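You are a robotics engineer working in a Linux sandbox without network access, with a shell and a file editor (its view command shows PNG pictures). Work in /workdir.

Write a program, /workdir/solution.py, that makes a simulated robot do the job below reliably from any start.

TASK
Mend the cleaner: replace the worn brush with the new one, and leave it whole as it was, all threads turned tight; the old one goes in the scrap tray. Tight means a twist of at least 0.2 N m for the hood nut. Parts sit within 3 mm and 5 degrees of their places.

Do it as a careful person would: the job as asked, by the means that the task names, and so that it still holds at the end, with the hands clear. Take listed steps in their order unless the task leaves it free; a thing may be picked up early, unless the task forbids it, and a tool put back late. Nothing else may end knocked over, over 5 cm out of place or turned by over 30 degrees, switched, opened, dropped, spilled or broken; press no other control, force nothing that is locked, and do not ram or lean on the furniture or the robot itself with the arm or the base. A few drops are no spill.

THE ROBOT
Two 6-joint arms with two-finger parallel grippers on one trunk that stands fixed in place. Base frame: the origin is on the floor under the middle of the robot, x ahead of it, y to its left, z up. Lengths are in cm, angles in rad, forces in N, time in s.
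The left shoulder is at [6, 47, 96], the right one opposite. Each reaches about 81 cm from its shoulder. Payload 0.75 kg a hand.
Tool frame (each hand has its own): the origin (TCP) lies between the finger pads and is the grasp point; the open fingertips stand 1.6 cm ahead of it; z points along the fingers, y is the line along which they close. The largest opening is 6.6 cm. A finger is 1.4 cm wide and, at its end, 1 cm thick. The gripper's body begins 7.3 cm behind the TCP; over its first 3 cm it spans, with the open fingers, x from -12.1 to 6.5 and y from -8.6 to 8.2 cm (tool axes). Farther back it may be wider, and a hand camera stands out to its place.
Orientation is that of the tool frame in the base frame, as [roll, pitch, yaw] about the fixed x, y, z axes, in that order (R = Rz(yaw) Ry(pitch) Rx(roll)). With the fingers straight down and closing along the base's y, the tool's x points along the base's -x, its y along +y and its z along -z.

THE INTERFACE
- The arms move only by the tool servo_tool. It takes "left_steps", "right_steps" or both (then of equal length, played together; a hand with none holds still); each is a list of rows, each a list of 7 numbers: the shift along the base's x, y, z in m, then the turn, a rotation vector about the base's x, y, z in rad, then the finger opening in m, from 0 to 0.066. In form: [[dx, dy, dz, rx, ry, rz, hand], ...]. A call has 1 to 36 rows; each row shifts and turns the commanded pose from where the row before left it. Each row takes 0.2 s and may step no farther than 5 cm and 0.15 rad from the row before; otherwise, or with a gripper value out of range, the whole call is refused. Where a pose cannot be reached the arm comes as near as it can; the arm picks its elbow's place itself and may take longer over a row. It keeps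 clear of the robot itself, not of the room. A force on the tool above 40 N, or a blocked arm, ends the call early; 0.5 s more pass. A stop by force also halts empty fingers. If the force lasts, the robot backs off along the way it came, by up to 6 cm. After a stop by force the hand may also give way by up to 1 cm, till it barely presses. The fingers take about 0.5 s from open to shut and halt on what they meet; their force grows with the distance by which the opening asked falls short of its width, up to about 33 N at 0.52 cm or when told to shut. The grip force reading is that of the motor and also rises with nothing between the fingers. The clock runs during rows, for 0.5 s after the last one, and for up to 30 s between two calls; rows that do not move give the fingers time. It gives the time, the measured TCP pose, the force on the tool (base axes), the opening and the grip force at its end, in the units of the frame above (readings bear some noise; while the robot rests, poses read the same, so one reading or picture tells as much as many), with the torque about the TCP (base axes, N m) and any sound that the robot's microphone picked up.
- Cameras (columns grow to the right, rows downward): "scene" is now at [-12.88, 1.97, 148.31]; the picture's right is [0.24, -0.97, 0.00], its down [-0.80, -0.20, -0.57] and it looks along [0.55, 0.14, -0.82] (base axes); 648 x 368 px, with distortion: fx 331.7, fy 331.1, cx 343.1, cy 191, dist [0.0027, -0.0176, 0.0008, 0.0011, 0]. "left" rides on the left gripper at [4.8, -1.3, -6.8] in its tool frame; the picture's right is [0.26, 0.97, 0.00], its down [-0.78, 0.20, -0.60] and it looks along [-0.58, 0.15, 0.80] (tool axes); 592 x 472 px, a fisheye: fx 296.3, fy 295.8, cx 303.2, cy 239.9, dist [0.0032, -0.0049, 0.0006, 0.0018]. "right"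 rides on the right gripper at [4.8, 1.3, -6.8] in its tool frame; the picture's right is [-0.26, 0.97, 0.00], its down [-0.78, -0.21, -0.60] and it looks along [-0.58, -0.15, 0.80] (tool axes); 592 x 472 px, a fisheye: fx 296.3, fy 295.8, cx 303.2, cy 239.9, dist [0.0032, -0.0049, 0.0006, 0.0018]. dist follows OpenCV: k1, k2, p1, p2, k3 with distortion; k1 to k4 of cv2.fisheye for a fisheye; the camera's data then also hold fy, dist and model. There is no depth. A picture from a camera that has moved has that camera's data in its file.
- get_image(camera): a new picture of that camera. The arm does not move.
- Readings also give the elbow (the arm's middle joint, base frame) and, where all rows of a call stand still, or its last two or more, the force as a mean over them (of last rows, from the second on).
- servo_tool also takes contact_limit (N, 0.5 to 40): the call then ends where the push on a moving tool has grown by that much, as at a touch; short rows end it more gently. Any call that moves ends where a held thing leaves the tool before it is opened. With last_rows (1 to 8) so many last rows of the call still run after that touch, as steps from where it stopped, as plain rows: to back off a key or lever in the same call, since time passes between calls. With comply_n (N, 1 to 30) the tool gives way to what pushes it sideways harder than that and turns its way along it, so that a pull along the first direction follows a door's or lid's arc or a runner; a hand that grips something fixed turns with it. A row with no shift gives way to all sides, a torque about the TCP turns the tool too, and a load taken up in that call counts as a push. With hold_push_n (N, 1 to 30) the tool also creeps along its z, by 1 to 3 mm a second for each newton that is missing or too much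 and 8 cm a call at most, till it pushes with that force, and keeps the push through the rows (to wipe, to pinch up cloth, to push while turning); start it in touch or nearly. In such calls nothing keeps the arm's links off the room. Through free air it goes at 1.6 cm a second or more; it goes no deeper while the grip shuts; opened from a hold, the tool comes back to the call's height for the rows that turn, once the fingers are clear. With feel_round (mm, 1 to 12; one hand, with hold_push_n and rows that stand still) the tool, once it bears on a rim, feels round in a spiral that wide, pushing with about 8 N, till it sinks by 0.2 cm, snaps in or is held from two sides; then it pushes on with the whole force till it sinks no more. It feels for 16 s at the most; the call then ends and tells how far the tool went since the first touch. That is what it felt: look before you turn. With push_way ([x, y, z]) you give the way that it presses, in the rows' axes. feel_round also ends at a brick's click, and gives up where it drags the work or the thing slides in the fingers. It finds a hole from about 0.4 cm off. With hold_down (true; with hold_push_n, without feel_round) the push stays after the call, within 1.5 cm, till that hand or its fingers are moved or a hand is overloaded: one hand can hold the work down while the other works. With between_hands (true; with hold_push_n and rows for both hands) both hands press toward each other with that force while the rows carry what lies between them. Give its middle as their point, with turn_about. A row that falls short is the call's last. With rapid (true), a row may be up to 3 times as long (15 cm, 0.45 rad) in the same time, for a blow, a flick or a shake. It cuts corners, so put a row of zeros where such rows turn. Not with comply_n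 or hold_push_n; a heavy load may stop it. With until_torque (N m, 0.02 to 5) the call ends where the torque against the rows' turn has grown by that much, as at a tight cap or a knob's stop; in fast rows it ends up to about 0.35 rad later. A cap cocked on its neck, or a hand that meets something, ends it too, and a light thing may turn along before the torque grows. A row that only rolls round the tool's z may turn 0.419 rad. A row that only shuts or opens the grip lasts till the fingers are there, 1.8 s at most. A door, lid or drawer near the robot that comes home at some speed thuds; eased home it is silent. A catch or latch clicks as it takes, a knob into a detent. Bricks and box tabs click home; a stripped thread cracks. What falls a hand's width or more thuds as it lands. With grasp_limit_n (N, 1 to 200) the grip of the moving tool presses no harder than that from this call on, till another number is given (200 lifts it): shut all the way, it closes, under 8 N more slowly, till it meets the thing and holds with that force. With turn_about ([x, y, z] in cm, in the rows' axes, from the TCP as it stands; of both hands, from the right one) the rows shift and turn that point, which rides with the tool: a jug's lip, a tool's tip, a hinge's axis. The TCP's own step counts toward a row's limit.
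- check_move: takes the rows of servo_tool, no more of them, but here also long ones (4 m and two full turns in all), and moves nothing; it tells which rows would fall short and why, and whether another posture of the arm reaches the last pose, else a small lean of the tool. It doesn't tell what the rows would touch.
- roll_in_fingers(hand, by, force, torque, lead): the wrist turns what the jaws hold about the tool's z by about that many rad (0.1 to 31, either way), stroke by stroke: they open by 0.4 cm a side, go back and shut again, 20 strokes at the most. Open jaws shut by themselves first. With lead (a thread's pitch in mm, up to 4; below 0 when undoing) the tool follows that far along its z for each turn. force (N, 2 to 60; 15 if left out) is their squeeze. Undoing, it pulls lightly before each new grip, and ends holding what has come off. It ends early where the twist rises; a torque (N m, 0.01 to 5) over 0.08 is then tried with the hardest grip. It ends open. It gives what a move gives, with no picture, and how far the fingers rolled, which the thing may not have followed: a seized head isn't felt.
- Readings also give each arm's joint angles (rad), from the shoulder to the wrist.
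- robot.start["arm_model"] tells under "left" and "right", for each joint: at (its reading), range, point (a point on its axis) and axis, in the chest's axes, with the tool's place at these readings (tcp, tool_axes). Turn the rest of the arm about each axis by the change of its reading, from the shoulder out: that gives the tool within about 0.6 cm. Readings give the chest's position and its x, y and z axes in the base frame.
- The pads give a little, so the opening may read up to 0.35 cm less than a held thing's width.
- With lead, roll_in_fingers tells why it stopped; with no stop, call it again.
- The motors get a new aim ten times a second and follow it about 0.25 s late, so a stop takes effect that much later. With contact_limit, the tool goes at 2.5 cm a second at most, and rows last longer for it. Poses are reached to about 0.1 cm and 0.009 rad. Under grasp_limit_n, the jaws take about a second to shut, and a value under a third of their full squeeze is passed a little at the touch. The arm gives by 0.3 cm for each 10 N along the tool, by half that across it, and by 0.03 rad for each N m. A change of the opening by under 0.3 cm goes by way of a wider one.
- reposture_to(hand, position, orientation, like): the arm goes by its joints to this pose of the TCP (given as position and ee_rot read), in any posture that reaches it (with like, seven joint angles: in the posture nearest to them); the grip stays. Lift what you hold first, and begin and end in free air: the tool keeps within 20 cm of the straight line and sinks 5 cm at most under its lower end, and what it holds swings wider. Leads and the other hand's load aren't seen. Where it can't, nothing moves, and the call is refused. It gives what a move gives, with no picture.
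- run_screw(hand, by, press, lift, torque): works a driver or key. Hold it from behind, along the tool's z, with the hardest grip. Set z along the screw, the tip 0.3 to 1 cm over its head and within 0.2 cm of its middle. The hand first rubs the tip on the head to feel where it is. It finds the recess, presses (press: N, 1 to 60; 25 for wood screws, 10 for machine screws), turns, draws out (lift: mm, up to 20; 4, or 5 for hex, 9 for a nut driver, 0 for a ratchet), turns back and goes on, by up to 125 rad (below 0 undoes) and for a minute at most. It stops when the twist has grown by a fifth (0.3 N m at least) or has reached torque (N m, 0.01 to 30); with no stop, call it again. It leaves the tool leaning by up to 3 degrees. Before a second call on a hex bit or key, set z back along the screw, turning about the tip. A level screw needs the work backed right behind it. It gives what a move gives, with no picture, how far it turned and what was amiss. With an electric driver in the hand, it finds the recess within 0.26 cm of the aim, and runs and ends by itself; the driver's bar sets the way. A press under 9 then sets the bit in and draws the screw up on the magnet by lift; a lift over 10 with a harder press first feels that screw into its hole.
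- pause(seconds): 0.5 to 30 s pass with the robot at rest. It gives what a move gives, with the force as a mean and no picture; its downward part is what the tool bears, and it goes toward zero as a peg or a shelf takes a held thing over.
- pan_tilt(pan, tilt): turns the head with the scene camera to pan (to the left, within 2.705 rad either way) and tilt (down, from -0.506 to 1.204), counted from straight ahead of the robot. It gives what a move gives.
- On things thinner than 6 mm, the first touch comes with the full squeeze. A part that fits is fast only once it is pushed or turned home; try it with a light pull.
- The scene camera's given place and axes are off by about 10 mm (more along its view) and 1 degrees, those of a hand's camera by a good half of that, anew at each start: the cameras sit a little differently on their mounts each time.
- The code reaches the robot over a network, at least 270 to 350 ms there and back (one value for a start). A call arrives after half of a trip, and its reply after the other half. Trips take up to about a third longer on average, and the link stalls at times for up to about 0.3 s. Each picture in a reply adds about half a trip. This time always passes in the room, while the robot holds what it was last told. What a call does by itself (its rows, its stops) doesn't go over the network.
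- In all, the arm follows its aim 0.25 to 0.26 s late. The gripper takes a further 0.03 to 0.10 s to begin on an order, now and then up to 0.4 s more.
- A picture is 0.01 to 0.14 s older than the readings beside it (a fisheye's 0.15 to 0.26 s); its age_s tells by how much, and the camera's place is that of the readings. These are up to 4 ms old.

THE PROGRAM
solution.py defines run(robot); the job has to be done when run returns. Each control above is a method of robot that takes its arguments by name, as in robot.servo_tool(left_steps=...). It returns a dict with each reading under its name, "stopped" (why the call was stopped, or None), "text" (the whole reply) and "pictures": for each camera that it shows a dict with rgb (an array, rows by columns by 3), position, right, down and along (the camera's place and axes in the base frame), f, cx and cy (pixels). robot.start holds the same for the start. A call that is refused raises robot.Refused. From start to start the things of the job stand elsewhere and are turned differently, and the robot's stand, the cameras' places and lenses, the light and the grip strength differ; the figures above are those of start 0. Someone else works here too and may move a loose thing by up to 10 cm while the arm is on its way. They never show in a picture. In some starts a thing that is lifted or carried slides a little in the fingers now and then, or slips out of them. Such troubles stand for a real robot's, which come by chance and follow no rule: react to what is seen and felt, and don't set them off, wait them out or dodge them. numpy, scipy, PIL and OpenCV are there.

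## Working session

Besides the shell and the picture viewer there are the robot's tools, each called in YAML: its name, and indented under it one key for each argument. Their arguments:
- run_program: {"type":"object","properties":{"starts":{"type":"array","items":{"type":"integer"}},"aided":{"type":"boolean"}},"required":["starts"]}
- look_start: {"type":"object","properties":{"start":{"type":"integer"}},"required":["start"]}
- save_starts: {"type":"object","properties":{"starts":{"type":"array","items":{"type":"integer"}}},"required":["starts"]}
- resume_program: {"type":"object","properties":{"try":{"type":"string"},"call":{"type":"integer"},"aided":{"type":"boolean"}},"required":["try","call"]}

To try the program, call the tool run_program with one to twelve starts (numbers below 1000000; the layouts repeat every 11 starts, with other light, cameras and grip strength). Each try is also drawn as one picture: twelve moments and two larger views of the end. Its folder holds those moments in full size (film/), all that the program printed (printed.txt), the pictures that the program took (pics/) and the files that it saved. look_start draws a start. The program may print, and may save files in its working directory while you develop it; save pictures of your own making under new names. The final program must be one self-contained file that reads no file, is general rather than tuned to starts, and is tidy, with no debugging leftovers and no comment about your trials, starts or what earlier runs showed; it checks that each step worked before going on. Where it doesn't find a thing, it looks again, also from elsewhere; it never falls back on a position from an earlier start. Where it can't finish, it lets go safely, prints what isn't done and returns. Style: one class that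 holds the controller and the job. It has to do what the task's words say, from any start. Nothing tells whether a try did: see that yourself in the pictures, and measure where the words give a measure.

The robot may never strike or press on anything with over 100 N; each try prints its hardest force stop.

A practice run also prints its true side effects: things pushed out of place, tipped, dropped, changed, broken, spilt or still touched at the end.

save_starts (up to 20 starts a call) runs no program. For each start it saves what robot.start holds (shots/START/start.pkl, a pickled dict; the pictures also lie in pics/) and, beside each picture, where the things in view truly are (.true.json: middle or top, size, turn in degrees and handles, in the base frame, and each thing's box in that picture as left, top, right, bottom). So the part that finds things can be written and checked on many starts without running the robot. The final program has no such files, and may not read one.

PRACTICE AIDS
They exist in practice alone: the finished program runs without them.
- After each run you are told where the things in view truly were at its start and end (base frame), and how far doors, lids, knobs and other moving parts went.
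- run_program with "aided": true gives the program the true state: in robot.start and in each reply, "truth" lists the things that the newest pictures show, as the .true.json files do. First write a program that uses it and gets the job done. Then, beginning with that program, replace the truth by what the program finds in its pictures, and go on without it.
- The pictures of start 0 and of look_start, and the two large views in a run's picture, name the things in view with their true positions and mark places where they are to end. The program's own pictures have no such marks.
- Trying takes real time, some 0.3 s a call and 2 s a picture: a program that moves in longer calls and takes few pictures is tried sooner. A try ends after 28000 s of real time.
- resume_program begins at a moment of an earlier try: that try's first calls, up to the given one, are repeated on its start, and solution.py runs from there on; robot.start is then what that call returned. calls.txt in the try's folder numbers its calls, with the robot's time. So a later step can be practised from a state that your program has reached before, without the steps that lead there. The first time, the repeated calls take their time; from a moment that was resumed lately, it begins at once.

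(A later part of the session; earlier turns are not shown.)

```bash
cd /workdir; ls; ls dev; cat dev/build.sh; cat dev/geo.py
```

```text
dev
pics
runs
shots
solution.py
start0
__pycache__
am.pkl
b2.py
b3.py
b4.py
b5.py
ba.py
ba2.py
base.py
bias.py
body.py
body_v1.py
build.sh
cfg.json
cl.pkl
ctl.py
dbg.py
dims.py
drops.py
ed.py
ex.py
fc.txt
finger.pkl
fitcleaner.py
fitfinger.py
geo.py
handv.py
kin.py
mender.py
mont.py
off.py
ortho.py
raw.py
replay.py
showlog.py
sl
slides.py
t1.py
t2.py
t3.py
t_cal.py
t_first.py
vis.py
x_moves.py
x_tight.py
x_tight2.py
#!/bin/bash
cd /workdir && cat dev/geo.py dev/body.py > dev/mender.py && python3 -m pyflakes dev/mender.py 2>/dev/null || python3 -c "import sys; sys.path.insert(0,'/workdir/dev'); import mender"
"""Mends a tip cleaner: takes it apart, swaps the worn brush for the new one and puts it together again."""
from itertools import product
from types import SimpleNamespace

import cv2
import numpy as np
from numpy.linalg import inv, norm
from scipy.linalg import block_diag, eigh
from scipy.ndimage import gaussian_filter1d
from scipy.spatial import ConvexHull, KDTree
from scipy.spatial.transform import Rotation

UP = np.array([0.0, 0.0, 1.0])


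def frame(origin=(0, 0, 0), turn=(0, 0, 0)):
    """A 4 x 4 pose from an origin and a rotation vector."""
    pose = np.eye(4)
    pose[:3, :3] = cv2.Rodrigues(np.array(turn, float))[0]
    pose[:3, 3] = origin
    return pose


def upright(x=0.0, y=0.0, z=0.0, yaw=0.0):
    return frame((x, y, z), (0, 0, yaw))


def yaw_of(pose):
    return np.arctan2(pose[1, 0], pose[0, 0])


def from_axes(axes, origin):
    return frame(origin, Rotation.from_matrix(np.transpose(axes)).as_rotvec())


def apply(pose, points):
    return np.asarray(points) @ pose[:3, :3].T + pose[:3, 3]


def moved(pose, twist):
    """The pose shifted by twist[:3] and turned about its own origin by twist[3:]."""
    result = frame(turn=twist[3:]) @ pose
    result[:3, 3] = pose[:3, 3] + twist[:3]
    return result


def between(start, end):
    """The twist that moves one pose to another."""
    turn = Rotation.from_matrix(end[:3, :3] @ start[:3, :3].T).as_rotvec()
    return np.r_[end[:3, 3] - start[:3, 3], turn]


def unit(vectors):
    return vectors / (norm(vectors, axis=-1, keepdims=True) + 1e-12)


def project(picture, points):
    """Pixels of points given in the camera's axes."""
    x, y, z = np.moveaxis(points, -1, 0)
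    k = picture["dist"]
    radius = np.hypot(x, y) + 1e-9
    if picture["model"] == "fisheye":
        angle = np.arctan2(radius, z)
        scale = angle * np.polyval([k[3], k[2], k[1], k[0], 1], angle ** 2) / radius
    else:
        z = np.maximum(z, 0.5 * radius)
        scale = np.polyval([k[4], k[1], k[0], 1], (radius / z) ** 2) / z
    return np.stack([x * scale * picture["f"] + picture["cx"], y * scale * picture["fy"] + picture["cy"]], -1)


def sample(image, pixels, outside=0.0):
    pixels = np.asarray(pixels, np.float32)
    return cv2.remap(image, pixels[..., 0], pixels[..., 1], cv2.INTER_LINEAR, borderValue=outside)


def in_picture(picture, pixels, margin=6):
    size = np.array(picture["rgb"].shape[1::-1])
    inside = np.all((pixels > margin) & (pixels < size - margin), -1)
    if picture["model"] == "fisheye":
        inside &= norm(pixels - size / 2, axis=-1) < 0.515 * size[0]
    return inside


def solid(corners, edges=np.zeros((0, 13)), side=None):
    """A convex piece: its corners, faces, edge samples and, if round, its side (radius, bottom, top, x).

    An edge sample is a point, its tangent, the normals of the two faces that meet there and a fillet radius.
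    """
    corners = np.array(corners, float)
    faces = np.unique(ConvexHull(corners).equations.round(6), axis=0)
    return {"corners": corners, "faces": faces, "edges": edges, "side": side}


def rim(radius, z, x, facing, count):
    angles = np.arange(count) * 2 * np.pi / count
    out = np.c_[np.cos(angles), np.sin(angles), np.zeros(count)]
    return np.c_[out * radius + [x, 0, z], np.cross(UP, out), np.tile(facing * UP, (count, 1)), out, np.zeros(count)]


def bores(holes, z):
    rims = [rim(radius, z, x, 1, 12) for x, radius in holes]
    for edges in rims:
        edges[:, 9:12] = UP
    return rims


def drum(radius, bottom, top, x=0.0, bore=None):
    count = 28 if radius > 1 else 12
    rims = [rim(radius, top, x, 1, count), rim(radius, bottom, x, -1, count)]
    edges = np.vstack(rims + bores([(x, bore)] if bore else [], top))
    return solid(np.vstack(rims)[:, :3], edges, (radius, bottom, top, x))


def block(length, width, bottom, top, fillet=0.0, holes=()):
    half = np.array([length, width, top - bottom]) / 2
    middle = UP * (top + bottom) / 2
    edges = bores(holes, top)
    for along, (first, second) in enumerate([(1, 2), (2, 0), (0, 1)]):
        count = max(2, int(round(half[along])) * 4)
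        tangent = np.eye(3)[along]
        steps = np.linspace(-1, 1, count)[:, None] * tangent * (half[along] - fillet - 0.25)
        for a in (-np.eye(3)[first], np.eye(3)[first]):
            for b in (-np.eye(3)[second], np.eye(3)[second]):
                points = middle + (a + b) * (half - fillet) + steps
                edges.append(np.c_[points, np.tile([*tangent, *a, *b, fillet], (count, 1))])
    signs = np.array([[a, b, c] for a in (-1, 1) for b in (-1, 1) for c in (-1, 1)])
    return solid(middle + signs * half, np.vstack(edges))


def outline(piece, eye):
    """A piece's edges as seen from eye: points, tangents, outward directions, and which are seen, which bound it."""
    edges = piece["edges"]
    points, tangents, first, second, fillet = edges[:, :3], edges[:, 3:6], edges[:, 6:9], edges[:, 9:12], edges[:, 12:]
    rays = unit(eye - points)
    facing = np.c_[np.sum(first * rays, 1), np.sum(second * rays, 1)]
    outward = unit(np.cross(tangents, rays))
    outward *= np.where(np.sum(outward * (first + second), 1) < 0, -1, 1)[:, None]
    bounding = (facing.max(1) > 0.03) & (facing.min(1) < 0.03)
    seen = bounding | ((facing.min(1) > 0.03) & (fillet[:, 0] == 0))
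    points = points + fillet * outward
    if piece["side"]:
        radius, bottom, top, x = piece["side"]
        distance = np.hypot(eye[0] - x, eye[1])
        heights = np.linspace(bottom, top, 4 + 2 * int(top - bottom))[1:-1]
        angles = np.arctan2(eye[1], eye[0] - x) + np.repeat([-1, 1], len(heights)) * np.arccos(min(1, radius / distance))
        out = np.c_[np.cos(angles), np.sin(angles), 0 * angles]
        clear = np.full(len(out), distance > 1.5 * radius + 1)
        points = np.vstack([points, out * radius + [x, 0, 0] + np.tile(heights, 2)[:, None] * UP])
        tangents, outward = np.vstack([tangents, 0 * out + UP]), np.vstack([outward, out])
        seen, bounding = np.r_[seen, clear], np.r_[bounding, clear]
    return points, tangents, outward, seen, bounding


def screened(piece, eye, points, margin):
    """Which points the piece, grown by margin, hides from eye."""
    faces = piece["faces"]
    start = faces[:, :3] @ eye + faces[:, 3] - margin
    slope = (points - eye) @ faces[:, :3].T
    crossing = -start / np.where(slope == 0, 1e-12, slope)
    enter = np.where(slope < 0, crossing, -np.inf).max(-1)
    leave = np.where(slope >= 0, crossing, np.inf).min(-1)
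    return (enter < leave) & (enter < 1) & (leave > 0)


def match_edges(picture, points, tangents, outward, reach, dark_inside=False):
    """Looks across each edge (camera axes) for a step in colour: its offset in pixels, its weight, pixels per cm."""
    pixels = project(picture, points)
    along = unit(project(picture, points + 0.01 * tangents) - pixels)
    across = along[:, ::-1] * [-1, 1]
    scale = np.sum((project(picture, points + 0.01 * outward) - pixels) * across, 1) / 0.01
    across *= np.sign(scale)[:, None]
    offsets = np.arange(-reach - 2, reach + 2.1, 0.5)
    line = pixels[:, None] + offsets[:, None] * across[:, None]
    profile = sum(sample(picture["tone"], line + shift * along[:, None]) for shift in (-1, 0, 1)) / 3
    slope = 2 * gaussian_filter1d(profile, 1.2, axis=1, order=1)[:, 3:-3]
    strength = np.maximum(slope.sum(2), 0) / 3 ** 0.5 if dark_inside else norm(slope, axis=2)
    before, here, after, offsets = strength[:, :-2], strength[:, 1:-1], strength[:, 2:], offsets[4:-4]
    peaks = (here > before) & (here >= after) & (here > 0.012)
    best = np.arange(len(points)), np.argmax(peaks * np.sqrt(here) * np.exp(-1.4 * (offsets / reach) ** 2), 1)
    before, here, after = before[best], here[best], after[best]
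    offset = offsets[best[1]] + 0.25 * (before - after) / np.minimum(before - 2 * here + after, -1e-9)
    return np.where(peaks[best], offset, 0), peaks[best] * np.minimum(here / 0.06, 1), np.abs(scale)
```

```bash
cd /workdir; wc -l dev/body.py; sed -n 1,420p dev/body.py
```

```text
1185 dev/body.py


def gap_between(first, second):
    """A lower bound of the distance between two pieces in the same axes."""
    return max((b["corners"] @ a["faces"][:, :3].T + a["faces"][:, 3]).min(0).max()
               for a, b in ((first, second), (second, first)))


def placed(piece, pose):
    normals = piece["faces"][:, :3] @ pose[:3, :3].T
    return {"corners": apply(pose, piece["corners"]),
            "faces": np.c_[normals, piece["faces"][:, 3] - normals @ pose[:3, 3]]}


def corners_of(thing):
    return np.vstack([piece["corners"] for piece in thing.pieces])


def cuboid(xs, ys, zs):
    return solid(list(product(xs, ys, zs)))


def grid(centre, reach, step):
    """Points round a centre, out to reach (x, y, z)."""
    axes = [np.arange(-round(r / step), round(r / step) + 1) * step for r in reach]
    return np.stack(np.meshgrid(*axes), -1).reshape(-1, 3) + centre


def spread(*deviations):
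    return np.diag(np.square(deviations))


# The cleaner's axes: origin on the bench under its middle, x along it, y towards the arm, z up. Lengths in cm.
STUD_X, STUD_TOP, SPINDLE_X, SPINDLE_TOP, CLEANER_TOP = 5.6, 12.0, 1.725, 9.9, 12.6
PITCH, THREAD = 0.1, 0.65
PULL = 3.8
# Readings of the wrist's torque (N m), which hold about 0.05 of friction: on the seat, tight, and not to be passed.
SEATED_TORQUE, TIGHT_TORQUE, FULL_TORQUE = 0.14, 0.27, 0.38

# seat: height of the underside when fitted; entry: that height when the holes meet their pins; width: across the grip;
# grips: height of the grip over the underside, for a hand that leans on the part by 0, 1, 2 ... eighths of a turn;
# tilts: how it may come to lie, as turns about its y.
SLANTS = (0, 0.14, -0.14, 0.28, -0.28, 0.45, -0.45)
BRUSH = dict(seat=4.4, entry=SPINDLE_TOP, width=1.5, grips=(3.85, 4.15, 4.1), tilts=(0, QUARTER, -QUARTER), round=True)
PLATE = dict(entry=STUD_TOP, grips=(0.55, 0.87), tilts=SLANTS, round=False)
PARTS = {
    "base": dict(colour="grey", seat=0.0, round=False, pieces=[
        block(16.0, 8.4, -0.5, 4.3, fillet=0.55), cuboid((-10.3, 10.3), (-1.4, 1.4), (0, 0.4))] + [
        piece for side in (-1, 1) for piece in (
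            drum(0.59, 4.3, 9.3, side * STUD_X), drum(0.25, 9.3, 11.95, side * STUD_X),
            drum(0.57, 4.3, 4.4, side * SPINDLE_X), drum(0.29, 4.4, 9.78, side * SPINDLE_X))]),
    "tray": dict(colour="gold", seat=0.0, round=False, pieces=[block(9.0, 9.0, 0, 2.3, fillet=0.3)]),
    "brush": dict(BRUSH, colour="gold", pieces=[drum(1.5, 0, 2.97), drum(0.76, 2.97, 4.6, bore=0.38)]),
    "worn brush": dict(BRUSH, colour="grey", pieces=[drum(1.355, 0, 2.97), drum(0.76, 2.97, 4.6, bore=0.38)]),
    "bridge": dict(PLATE, colour="grey", seat=9.3, width=2.4, pieces=[
        block(13.2, 2.42, 0, 0.8, holes=[(x, 0.35) for x in (-STUD_X, -SPINDLE_X, SPINDLE_X, STUD_X)] + [(0, 0.58)])]),
    "guard": dict(PLATE, colour="red", seat=10.4, width=3.2, pieces=[
        block(13.4, 3.2, 0, 0.8, holes=[(-STUD_X, 0.35), (STUD_X, 0.35), (0, 0.5)])]),
    "hood": dict(colour="grey", seat=4.3, entry=STUD_TOP - 5.8, width=5.2, grips=(4.4, 4.7), tilts=SLANTS[:3], round=False,
                 pieces=[block(14.6, 5.2, 0, 6.1, holes=[(-STUD_X, 0.375), (STUD_X, 0.375), (0, 0.8)])]),
    "nut": dict(colour="grey", seat=11.2, entry=STUD_TOP, width=2.5, grips=(0.9, 1.2, 0.9, 0.65, 0.7),
                tilts=(0, QUARTER, -QUARTER, np.pi), round=True, pieces=[drum(1.26, 0.4, 1.4, bore=0.36), drum(0.65, 0, 0.4)]),
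}

# The hand, in tool axes. A finger's y counts outward from its own face.
FINGERTIP = 1.6
HAND = [cuboid((-2.9, 2.9), (-8.6, 8.6), (-10.8, -7.3)), cuboid((2.9, 6.6), (-2.6, 0), (-10.2, -6.6)),
        cuboid((-12.1, -2.9), (-2.5, 2.5), (-15, -10)), cuboid((-3.8, 3.8), (-3.8, 3.8), (-23, -10.8))]
FINGER_BULK = [[(x, y, 1.0) for x in (-0.8, 1.0) for y in (0, 1)]
               + [(x, y, z) for x in (-3.1, 3.1) for y in (0.5, 3) for z in (-5, -7.3)]]
FINGER_SHADE = [[(x, y, 1.62) for x in (-0.09, 0.91) for y in (0, 0.2)]
                + [(x, y, -4.6) for x in (-2.35, 2.25) for y in (0.6, 3)],
                [(x, y, z) for y in (0.6, 2.8) for x, z in (
                    (1.5, -2.6), (2.2, -3.0), (2.65, -3.8), (2.75, -7.5), (-2.3, -7.5), (-2.3, -4.6))]]
# A finger's outline in the hand's camera: from, to, outward, samples.
FINGER_EDGES = [((0.71, -0.007, 1.6), (0.11, -0.007, 1.6), (0, -1, 0), 8),
                ((-0.16, 0.016, 1.37), (-1.705, 0.458, -3.01), (-1, -1, 0), 30),
                ((0.946, 0.304, 1.355), (1.447, 1.358, -1.03), (0, 1, 1), 20)]

# The arm: its six joints among the seven readings; how far each sags, trails its command and gives for 1 N cm (rad).
JOINTS = [0, 1, 3, 4, 5, 6]
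SAG = np.array([0.0, 21.0, 6.0, 0.0, 0.0, 0.0]) * 1e-3
FRICTION = np.array([2.7, 13.0, 4.4, 3.8, 4.5, 2.4]) * 1e-3
GIVE = np.array([10.0, 7.0, 5.5, 55.0, 18.0, 100.0]) * 1e-5
WRIST_TO_TCP, WRIST_REACH = 19.97, 59.0
OPEN, ROLL_SPAN, MAX_LEAN = 6.6, 2.5, 0.9
STANDBY = {"left": (30, 45, 112), "right": (25, -25, 108)}
TRIES, STROKES = 5, 16
TIP_ERROR, HELD_MARGIN = 0.6, 0.2
FAIR_MATCH, GOOD_MATCH, SURE_MATCH, CLOSE_MATCH = 0.45, 0.65, 0.75, 0.85
DOWN = frame(turn=(0, np.pi, 0))
ASIDE = upright(20, 9, 22) @ DOWN

# How far a thing may be from where it is thought to be, by where it is: shifts (cm) and turns (rad).
PLAY = {"fixed": spread(*[0.002] * 3, *[1e-4] * 3), "cleaner": spread(0.06, 0.06, 0.04, 0.002, 0.002, 0.008),
        "bench": spread(1.0, 1.0, 0.1, 0.005, 0.005, 0.2), "astray": spread(1.0, 1.0, 0.4, 0.1, 0.1, 0.2),
        "hand": spread(0.4, 0.05, 0.4, 0.015, 0.03, 0.02)}
LOOSE = ("bench", "astray")
BENCH = grid((0, 0, 0), (32, 24, 0), 1.0)
# Places from which to look over the bench: x, y and the wrist's roll.
LOOKOUTS = [(4, 2, 1.0), (-12, 8, 1.0), (18, 8, 1.0), (0, 6, -0.8), (0, 0, 2.4), (-14, 0, 2.4), (14, 2, 2.4), (-4, 2, -2.2)]


class Mender:
    """Changes the cleaner's worn brush with the left arm, guided by the hand's camera."""

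    def __init__(self, robot):
        self.robot = robot
        self.reading = robot.start
        model = robot.start["arm_model"]["left"]
        chest = np.array(robot.start["chest position"])
        self.zero = np.array(model["at"])[JOINTS]
        self.limits = np.array(model["range"])[JOINTS]
        self.pivots = np.array(model["point"])[JOINTS] + chest
        self.axes = unit(np.array(model["axis"])[JOINTS])
        self.tool = from_axes(model["tool_axes"], model["tcp"] + chest)
        self.mount = inv(self.tool) @ self.given_pose(robot.start["pictures"]["left"])
        self.opening = OPEN
        self.command, self.aim = self.joints, self.forward(self.joints)[0]
        self.drive = np.array([np.zeros(6), SAG, FRICTION])
        self.drive_doubt = spread(*[0.1] * 3, *[0.004] * 3, *(0.002 + 0.2 * SAG), *(0.3 * FRICTION))
        self.reset_model(np.eye(4))
        self.things, self.held = [], None
        self.free, self.foreign = np.zeros(len(BENCH), bool), np.zeros(len(BENCH), bool)
        self.base = self.add("base", "fixed")
        self.hood, self.guard, self.bridge = (self.add(kind, "cleaner") for kind in ("hood", "guard", "bridge"))
        self.nuts = [self.add("nut", "cleaner", x) for x in (-STUD_X, STUD_X)]
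        self.brushes = [self.add("brush", "cleaner", x) for x in (-SPINDLE_X, SPINDLE_X)]
        self.new_brush, self.tray, self.worn_brush = self.add("brush", None), self.add("tray", None), None

    def reset_model(self, stand):
        """Starts the arm's model afresh from a rough pose of the robot in the cleaner's axes."""
        self.stand = self.head = stand
        self.offsets, self.flange, self.last_seen_from = np.zeros(6), np.eye(4), self.joints
        self.doubt = spread(0.01, *[0.03] * 4, 0.02, 1.5, 1.5, 1.5, 0.04, *[0.04] * 3, *[0.004] * 3)

    def add(self, kind, place, x=0.0):
        thing = SimpleNamespace(kind=kind, place=place, spread=PLAY.get(place), parking=None, fallen=False, **PARTS[kind])
        thing.pose = thing.prior = thing.home = upright(x, 0, thing.seat)
        self.things.append(thing)
        return thing

    def note(self, thing, place, pose):
        """Notes where a thing is. The pose of one in the hand is in tool axes."""
        thing.place, thing.pose, thing.prior, thing.spread = place, pose, pose, PLAY.get(place)
        if place == "hand" or thing is self.held:
            self.held, thing.fallen = thing if place == "hand" else None, place is None

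    # ---- Kinematics

    @property
    def joints(self):
        return np.array(self.reading["left_joint angles"])[JOINTS]

    @property
    def hand(self):
        return self.kinematics(self.joints)[0]

    def forward(self, joints):
        """The tool's pose in the base frame as the motors have it, with each joint's axis and pivot."""
        chain, axes, pivots = np.eye(4), [], []
        for axis, pivot, angle in zip(self.axes, self.pivots, joints - self.zero):
            axes.append(chain[:3, :3] @ axis)
            pivots.append(apply(chain, pivot))
            link = frame(turn=axis * angle)
            link[:3, 3] = pivot - link[:3, :3] @ pivot
            chain = chain @ link
        return chain @ self.tool, np.array(axes), np.array(pivots)

    def kinematics(self, joints, point=(0, 0, 0)):
        """The tool's true pose in the cleaner's axes, and the Jacobian of a point on it."""
        pose, axes, pivots = self.forward(joints + self.offsets)
        pose = self.stand @ pose @ self.flange
        axes = axes @ self.stand[:3, :3].T
        return pose, np.c_[np.cross(axes, apply(pose, point) - apply(self.stand, pivots)), axes].T

    def solve(self, goal, joints):
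        """Joint angles for a pose, or None where the arm can't take it."""
        for _ in range(40):
            pose, jacobian = self.kinematics(joints)
            error = between(pose, goal)
            if norm(error) < 1e-4:
                return joints if np.all(np.abs(joints - self.limits.mean(1)) < np.ptp(self.limits, 1) / 2 - 0.05) else None
            step = np.linalg.solve(jacobian, error)
            joints = joints + step / max(1, np.abs(step[:5]).max() / 0.2)
            joints[2] = max(joints[2], 0.1)
            joints[5] = (joints[5] + np.pi) % (2 * np.pi) - np.pi
        return None

    def within_reach(self, pose):
        """The pose, leaned towards the shoulder as far as the reach needs, about the grip or the held part's holes."""
        pivot = np.array([0, 0, FINGERTIP - 0.4])
        if self.held:
            pivot = apply(self.held.pose, UP * (STUD_TOP - self.held.entry if self.held.kind == "hood" else 0))
        centre = apply(pose, pivot)
        for _ in range(60):
            arm = apply(pose, -WRIST_TO_TCP * UP) - apply(self.stand, self.pivots[1])
            excess = norm(arm) - WRIST_REACH
            if excess < 0.005:
                break
            turn = unit(np.cross(pose[:3, 2], arm)) * min(excess / 25, 0.1)
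            pose = frame(centre, turn) @ frame(-centre) @ pose
        return pose

    # ---- Motion

    def loads(self, joints):
        """The share of its full sag that each joint shows: the shoulder's grows as the arm stretches."""
        return np.array([1, norm((self.forward(joints)[2][4] - self.pivots[1])[:2]) / WRIST_REACH, 1, 1, 1, 1])

    def aim_for(self, joints):
        """The pose to command so that the arm, but for friction, rests at these joint angles."""
        drift, sag, _ = self.drive
        return moved(self.forward(joints - sag * self.loads(joints))[0], -drift)

    def send(self, commands, **options):
        """Plays joint commands, one a row. Tells whether they ran to the end."""
        for first in range(0, len(commands), 36):
            batch = commands[first:first + 36]
            aims = [self.aim, *map(self.aim_for, batch)]
            rows = [[*(step[:3] / 100).tolist(), *step[3:].tolist(), self.opening / 100]
                    for step in map(between, aims, aims[1:])]
            self.reading = self.robot.servo_tool(left_steps=rows, **options)
            self.command, self.aim = batch[-1], aims[-1]
            if self.reading["stopped"]:
                self.command, self.aim = self.joints, self.aim_for(self.joints)
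                self.drive_doubt[:6, :6] += spread(0.2, 0.2, 0.6, 0.015, 0.015, 0.01)
                return False
        return True

    def follow(self, path, free=True):
        """Leads each joint along a path by as much as its friction holds it back, then lets it rest there."""
        path = np.array([self.joints, *path])
        steps = np.diff(path, axis=0)
        ways = np.sign(steps) * (np.abs(steps).sum(0) > 0.25 * FRICTION)
        led = list(path[1:] + ways * self.drive[2])
        finished = self.send([path[0] + ways[0] * self.drive[2], *led, led[-1], led[-1], path[-1]])
        if self.held and not self.is_holding():
            raise RuntimeError(f"the {self.held.kind} left the fingers")
        if not finished:
            raise RuntimeError(self.reading["stopped"])
        if free:
            self.learn_drive(path[-1], ways[-1], np.abs(path[-1] - path[0]))

    def learn_drive(self, goal, ways, travel):
        """Corrects the estimates of drift, sag and friction by where a move in free air ended (a Kalman filter)."""
        pose, axes, pivots = self.forward(goal)
        jacobian = np.c_[np.cross(axes, pose[:3, 3] - pivots), axes].T
        effects = np.c_[np.eye(6), jacobian * self.loads(goal), -jacobian * ways]
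        self.drive_doubt += spread(*[0.015 + 0.1 * travel[:3].max()] * 3, *[0.0004] * 3, *(0.003 * travel[:5]), 0, *(0.01 * FRICTION))
        noise = spread(*[0.045] * 3, *[0.002] * 3) + jacobian @ spread(*(0.4 * FRICTION)) @ jacobian.T
        gain = self.drive_doubt @ effects.T @ inv(effects @ self.drive_doubt @ effects.T + noise)
        self.drive += (gain @ between(pose, self.forward(self.joints)[0])).reshape(3, 6)
        self.drive[2] = np.clip(self.drive[2], 0.5 * FRICTION, 1.6 * FRICTION)
        self.drive_doubt -= gain @ effects @ self.drive_doubt

    def joints_for(self, pose, seed=None):
        joints = self.solve(self.within_reach(pose), self.joints if seed is None else seed)
        if joints is None:
            raise RuntimeError("a pose is out of the arm's reach")
        return joints

    @staticmethod
    def eased(rows):
        """Shares of a way, one a row, that start and end gently and step by 1 / rows at most."""
        count = int(np.ceil(rows)) + 2
        speeds = np.minimum(np.minimum(np.arange(1, count + 1), np.arange(count, 0, -1)), 3)
        return np.cumsum(speeds) / speeds.sum()

    def glide(self, goal, pace=1.5, free=True):
        """Moves along a straight line, by pace cm a row at most."""
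        start = self.hand
        twist = between(start, goal)
        path = [self.joints]
        for share in self.eased(max(norm(twist[:3]) / pace, norm(twist[3:]) / 0.08)):
            path.append(self.joints_for(moved(start, twist * share), path[-1]))
        self.follow(path[1:], free)

    def settle(self, goal, aside=0.12, height=0.12):
        """Glides to a pose until the hand is within the given errors (cm) of it."""
        for attempt in range(9):
            error = between(self.hand, self.within_reach(goal))
            slack = 1 + max(0, attempt - 3) / 5
            if norm(error[:2]) < aside * slack and abs(error[2]) < height * slack and norm(error[3:]) < 0.02 * slack:
                return
            self.glide(goal)
        raise RuntimeError("the hand didn't get to its place")

    def swing(self, goal):
        """Moves to a pose by the joints, which keeps the wrist's roll within its range."""
        start, end, path = self.joints, self.joints_for(goal), []
        if abs(end[5] - start[5]) > 1:
            path = [np.r_[start[:5], start[5] + (end[5] - start[5]) * share] for share in self.eased(abs(end[5] - start[5]) / 0.4)]
            start = path[-1]
        change = np.abs(end - start)
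        rows = max(norm(goal[:3, 3] - self.hand[:3, 3]) / 3, norm(change[[0, 3, 5]], 1) / 0.12, change.max() / 0.1)
        self.follow(path + [start + (end - start) * share for share in self.eased(rows)])

    def at_safe_height(self, pose):
        """The pose, raised until the fingers and what they hold pass over the cleaner."""
        lowest = apply(pose, FINGERTIP * UP)[2]
        if self.held:
            lowest = min(lowest, apply(pose @ self.held.pose, corners_of(self.held))[:, 2].min())
        return frame(UP * max(0, CLEANER_TOP + 2 - lowest)) @ pose

    def rise(self):
        raised = self.at_safe_height(self.hand)
        if raised[2, 3] > self.hand[2, 3] + 0.5:
            self.glide(raised, free=False)

    def travel(self, goal):
        """Goes up, across and down to a pose."""
        self.rise()
        raised = self.at_safe_height(goal)
        self.swing(raised)
        if raised[2, 3] > goal[2, 3]:
            self.glide(goal, pace=2.5)

    def set_fingers(self, opening):
        self.opening = min(opening, OPEN)
        self.reading = self.robot.servo_tool(left_steps=[[0.0] * 6 + [self.opening / 100]])

    def is_holding(self, thing=None):
        return self.opening == 0 and -0.5 < self.reading["left_finger_gap"] - (thing or self.held).width < 0.35

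    def roll(self, angle, step=0.4, **options):
        """Rolls the wrist to an angle. Tells whether it got there."""
        start = self.command
        rows = int(np.ceil(abs(angle - start[5]) / step))
        return self.send([np.r_[start[:5], roll] for roll in np.linspace(start[5], angle, rows + 1)], **options)

    def stand_by(self, side):
        """Takes an arm out of the way, fingers down. This also makes its commanded pose known."""
        self.reading = self.robot.reposture_to(hand=side, position=list(STANDBY[side]), orientation=[np.pi, 0.0, np.pi],
                                               like=self.reading[f"{side}_joint angles"])
        if side == "left":
            self.command, self.aim = self.joints, frame(STANDBY[side]) @ DOWN

    # ---- Seeing

    @staticmethod
    def given_pose(picture):
        return from_axes([picture["right"], picture["down"], picture["along"]], picture["position"])

    def take_picture(self, camera="left"):
        picture = dict(self.robot.get_image(camera=camera)["pictures"][camera])
        picture["tone"] = np.sqrt(picture["rgb"].astype(np.float32) / 255 + 0.01)
        picture["pose"] = self.hand @ self.mount if camera == "left" else self.head @ self.given_pose(picture)
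        return picture

    @staticmethod
    def fingers(shapes, opening):
        return [solid((np.array(shape) + [0, opening / 2, 0]) * [1, side, 1]) for shape in shapes for side in (-1, 1)]

    def hand_in(self, picture):
        return picture["pose"] @ inv(self.mount) if picture and picture["model"] == "fisheye" else self.hand

    def world_pose(self, thing, picture=None):
        return self.hand_in(picture) @ thing.pose if thing is self.held else thing.pose

    def screens(self, picture):
        """Every piece that may hide another in a picture: its owner, the piece, its pose and a margin."""
        found = [(thing, piece, self.world_pose(thing, picture), -0.03)
                 for thing in self.things if thing.place for piece in thing.pieces]
        if picture["model"] == "fisheye":
            fingers = self.fingers(FINGER_SHADE, self.reading["left_finger_gap"])
            return found + [(None, piece, self.hand_in(picture), 0.1) for piece in fingers]
        return found + [(None, piece, self.hand, 0.5) for piece in HAND + self.fingers(FINGER_BULK, self.opening)]

    def colours(self, picture, *ignore):
        """Each pixel's colour, and how red, gold, grey or like the bench it is; NaN where something known is in front."""
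        logs = np.log(cv2.GaussianBlur(picture["rgb"].astype(np.float32), (0, 0), 0.7) + 8)
        hidden = ~in_picture(picture, np.moveaxis(np.indices(logs.shape[:2])[::-1], 0, -1), margin=2)
        known = np.zeros(hidden.shape, np.uint8)
        for owner, piece, pose, _ in self.screens(picture):
            corners = apply(inv(picture["pose"]) @ pose, piece["corners"])
            if owner is None or (not any(owner is thing for thing in ignore) and corners[:, 2].min() > 0):
                pixels = project(picture, np.linspace(corners[:, None], corners, 5).reshape(-1, 3))
                cv2.fillConvexPoly(known, cv2.convexHull(pixels.round().astype(np.int32)), 1)
        logs[hidden | (known > 0)] = np.nan
        red = np.clip((logs[..., 0] - logs[..., 1] - 0.45) / 0.2, 0, 1)
        gold = np.clip((logs[..., 1] - logs[..., 2] - 0.35) / 0.2, 0, 1) * (1 - red)
        around = self.seen_at(picture, logs, BENCH[np.all(np.abs(BENCH) < (24, 16, 1), 1)])
        around = np.vstack([around[np.isfinite(around[:, 0])], np.log([100, 130, 150])])
        warmth = around[:, 0] - around[:, 2]
        bench = np.median(around[warmth <= np.quantile(warmth, 0.2) + 0.1], 0).astype(np.float32)
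        warmer, greener, darker = np.moveaxis((logs - bench) @ np.float32([[1, -0.5, 0], [0, 1, -1], [-1, -0.5, 0]]), -1, 0)
        other = np.clip(np.max([(warmer - 0.08) / 0.14, (greener - 0.12) / 0.1, (darker - 0.7) / 0.3], 0), 0, 1)
        return {"any": logs, "red": red, "gold": gold, "grey": other * (1 - red) * (1 - gold), "bench": 1 - other}

    @staticmethod
    def seen_at(picture, image, points):
        pixels = project(picture, apply(inv(picture["pose"]), points))
        return sample(image, pixels.reshape(len(points), -1, 2), (np.nan,) * 3).reshape(pixels.shape[:-1] + image.shape[2:])

    def search(self, picture, image, piece, centres, attitudes):
        """The pose at which a piece's outline best parts its colour in image from the rest, with its score.

        In an image of full colours, any step across the outline counts.
        """
        best, depth = (0.0, None), 0.35 if picture["model"] == "fisheye" else 0.55
        if image.ndim == 2:
            nearby = cv2.dilate(np.nan_to_num(image), np.ones((15, 15)))
            step = np.ptp(piece["corners"], 0)[:2].min() / 3
            probes = grid(apply(attitudes[0], piece["corners"].mean(0)), (step, step, 0), step)
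            centres = centres[np.any(self.seen_at(picture, nearby, centres[:, None] + probes) > 0.5, 1)]
        cells = np.unique(np.round(centres / 6), axis=0, return_inverse=True)[1].ravel()
        for cell, attitude in product(np.unique(cells), attitudes):
            spots = centres[cells == cell]
            points, _, outward, _, bounding = outline(piece, apply(inv(frame(spots.mean(0)) @ attitude), picture["pose"][:3, 3]))
            points, outward = apply(attitude, points[bounding]), outward[bounding] @ attitude[:3, :3].T
            inner, outer = (self.seen_at(picture, image, spots[:, None] + points + side * depth * outward) for side in (-1, 1))
            contrast = inner - outer if image.ndim == 2 else np.minimum(norm(inner - outer, axis=-1) / 0.3, 1)
            weights = (outward @ np.c_[attitude[:3, 1], np.cross(attitude[:3, 1], UP)]) ** 2
            weights /= weights.sum(0) + 1e-9
            scores = np.mean(np.nan_to_num(contrast) @ weights / np.maximum(np.isfinite(contrast) @ weights, 0.6), 1)
            if scores.max() > best[0]:
                best = scores.max(), frame(spots[scores >= scores.max() - 0.01].mean(0)) @ attitude
        return best
```

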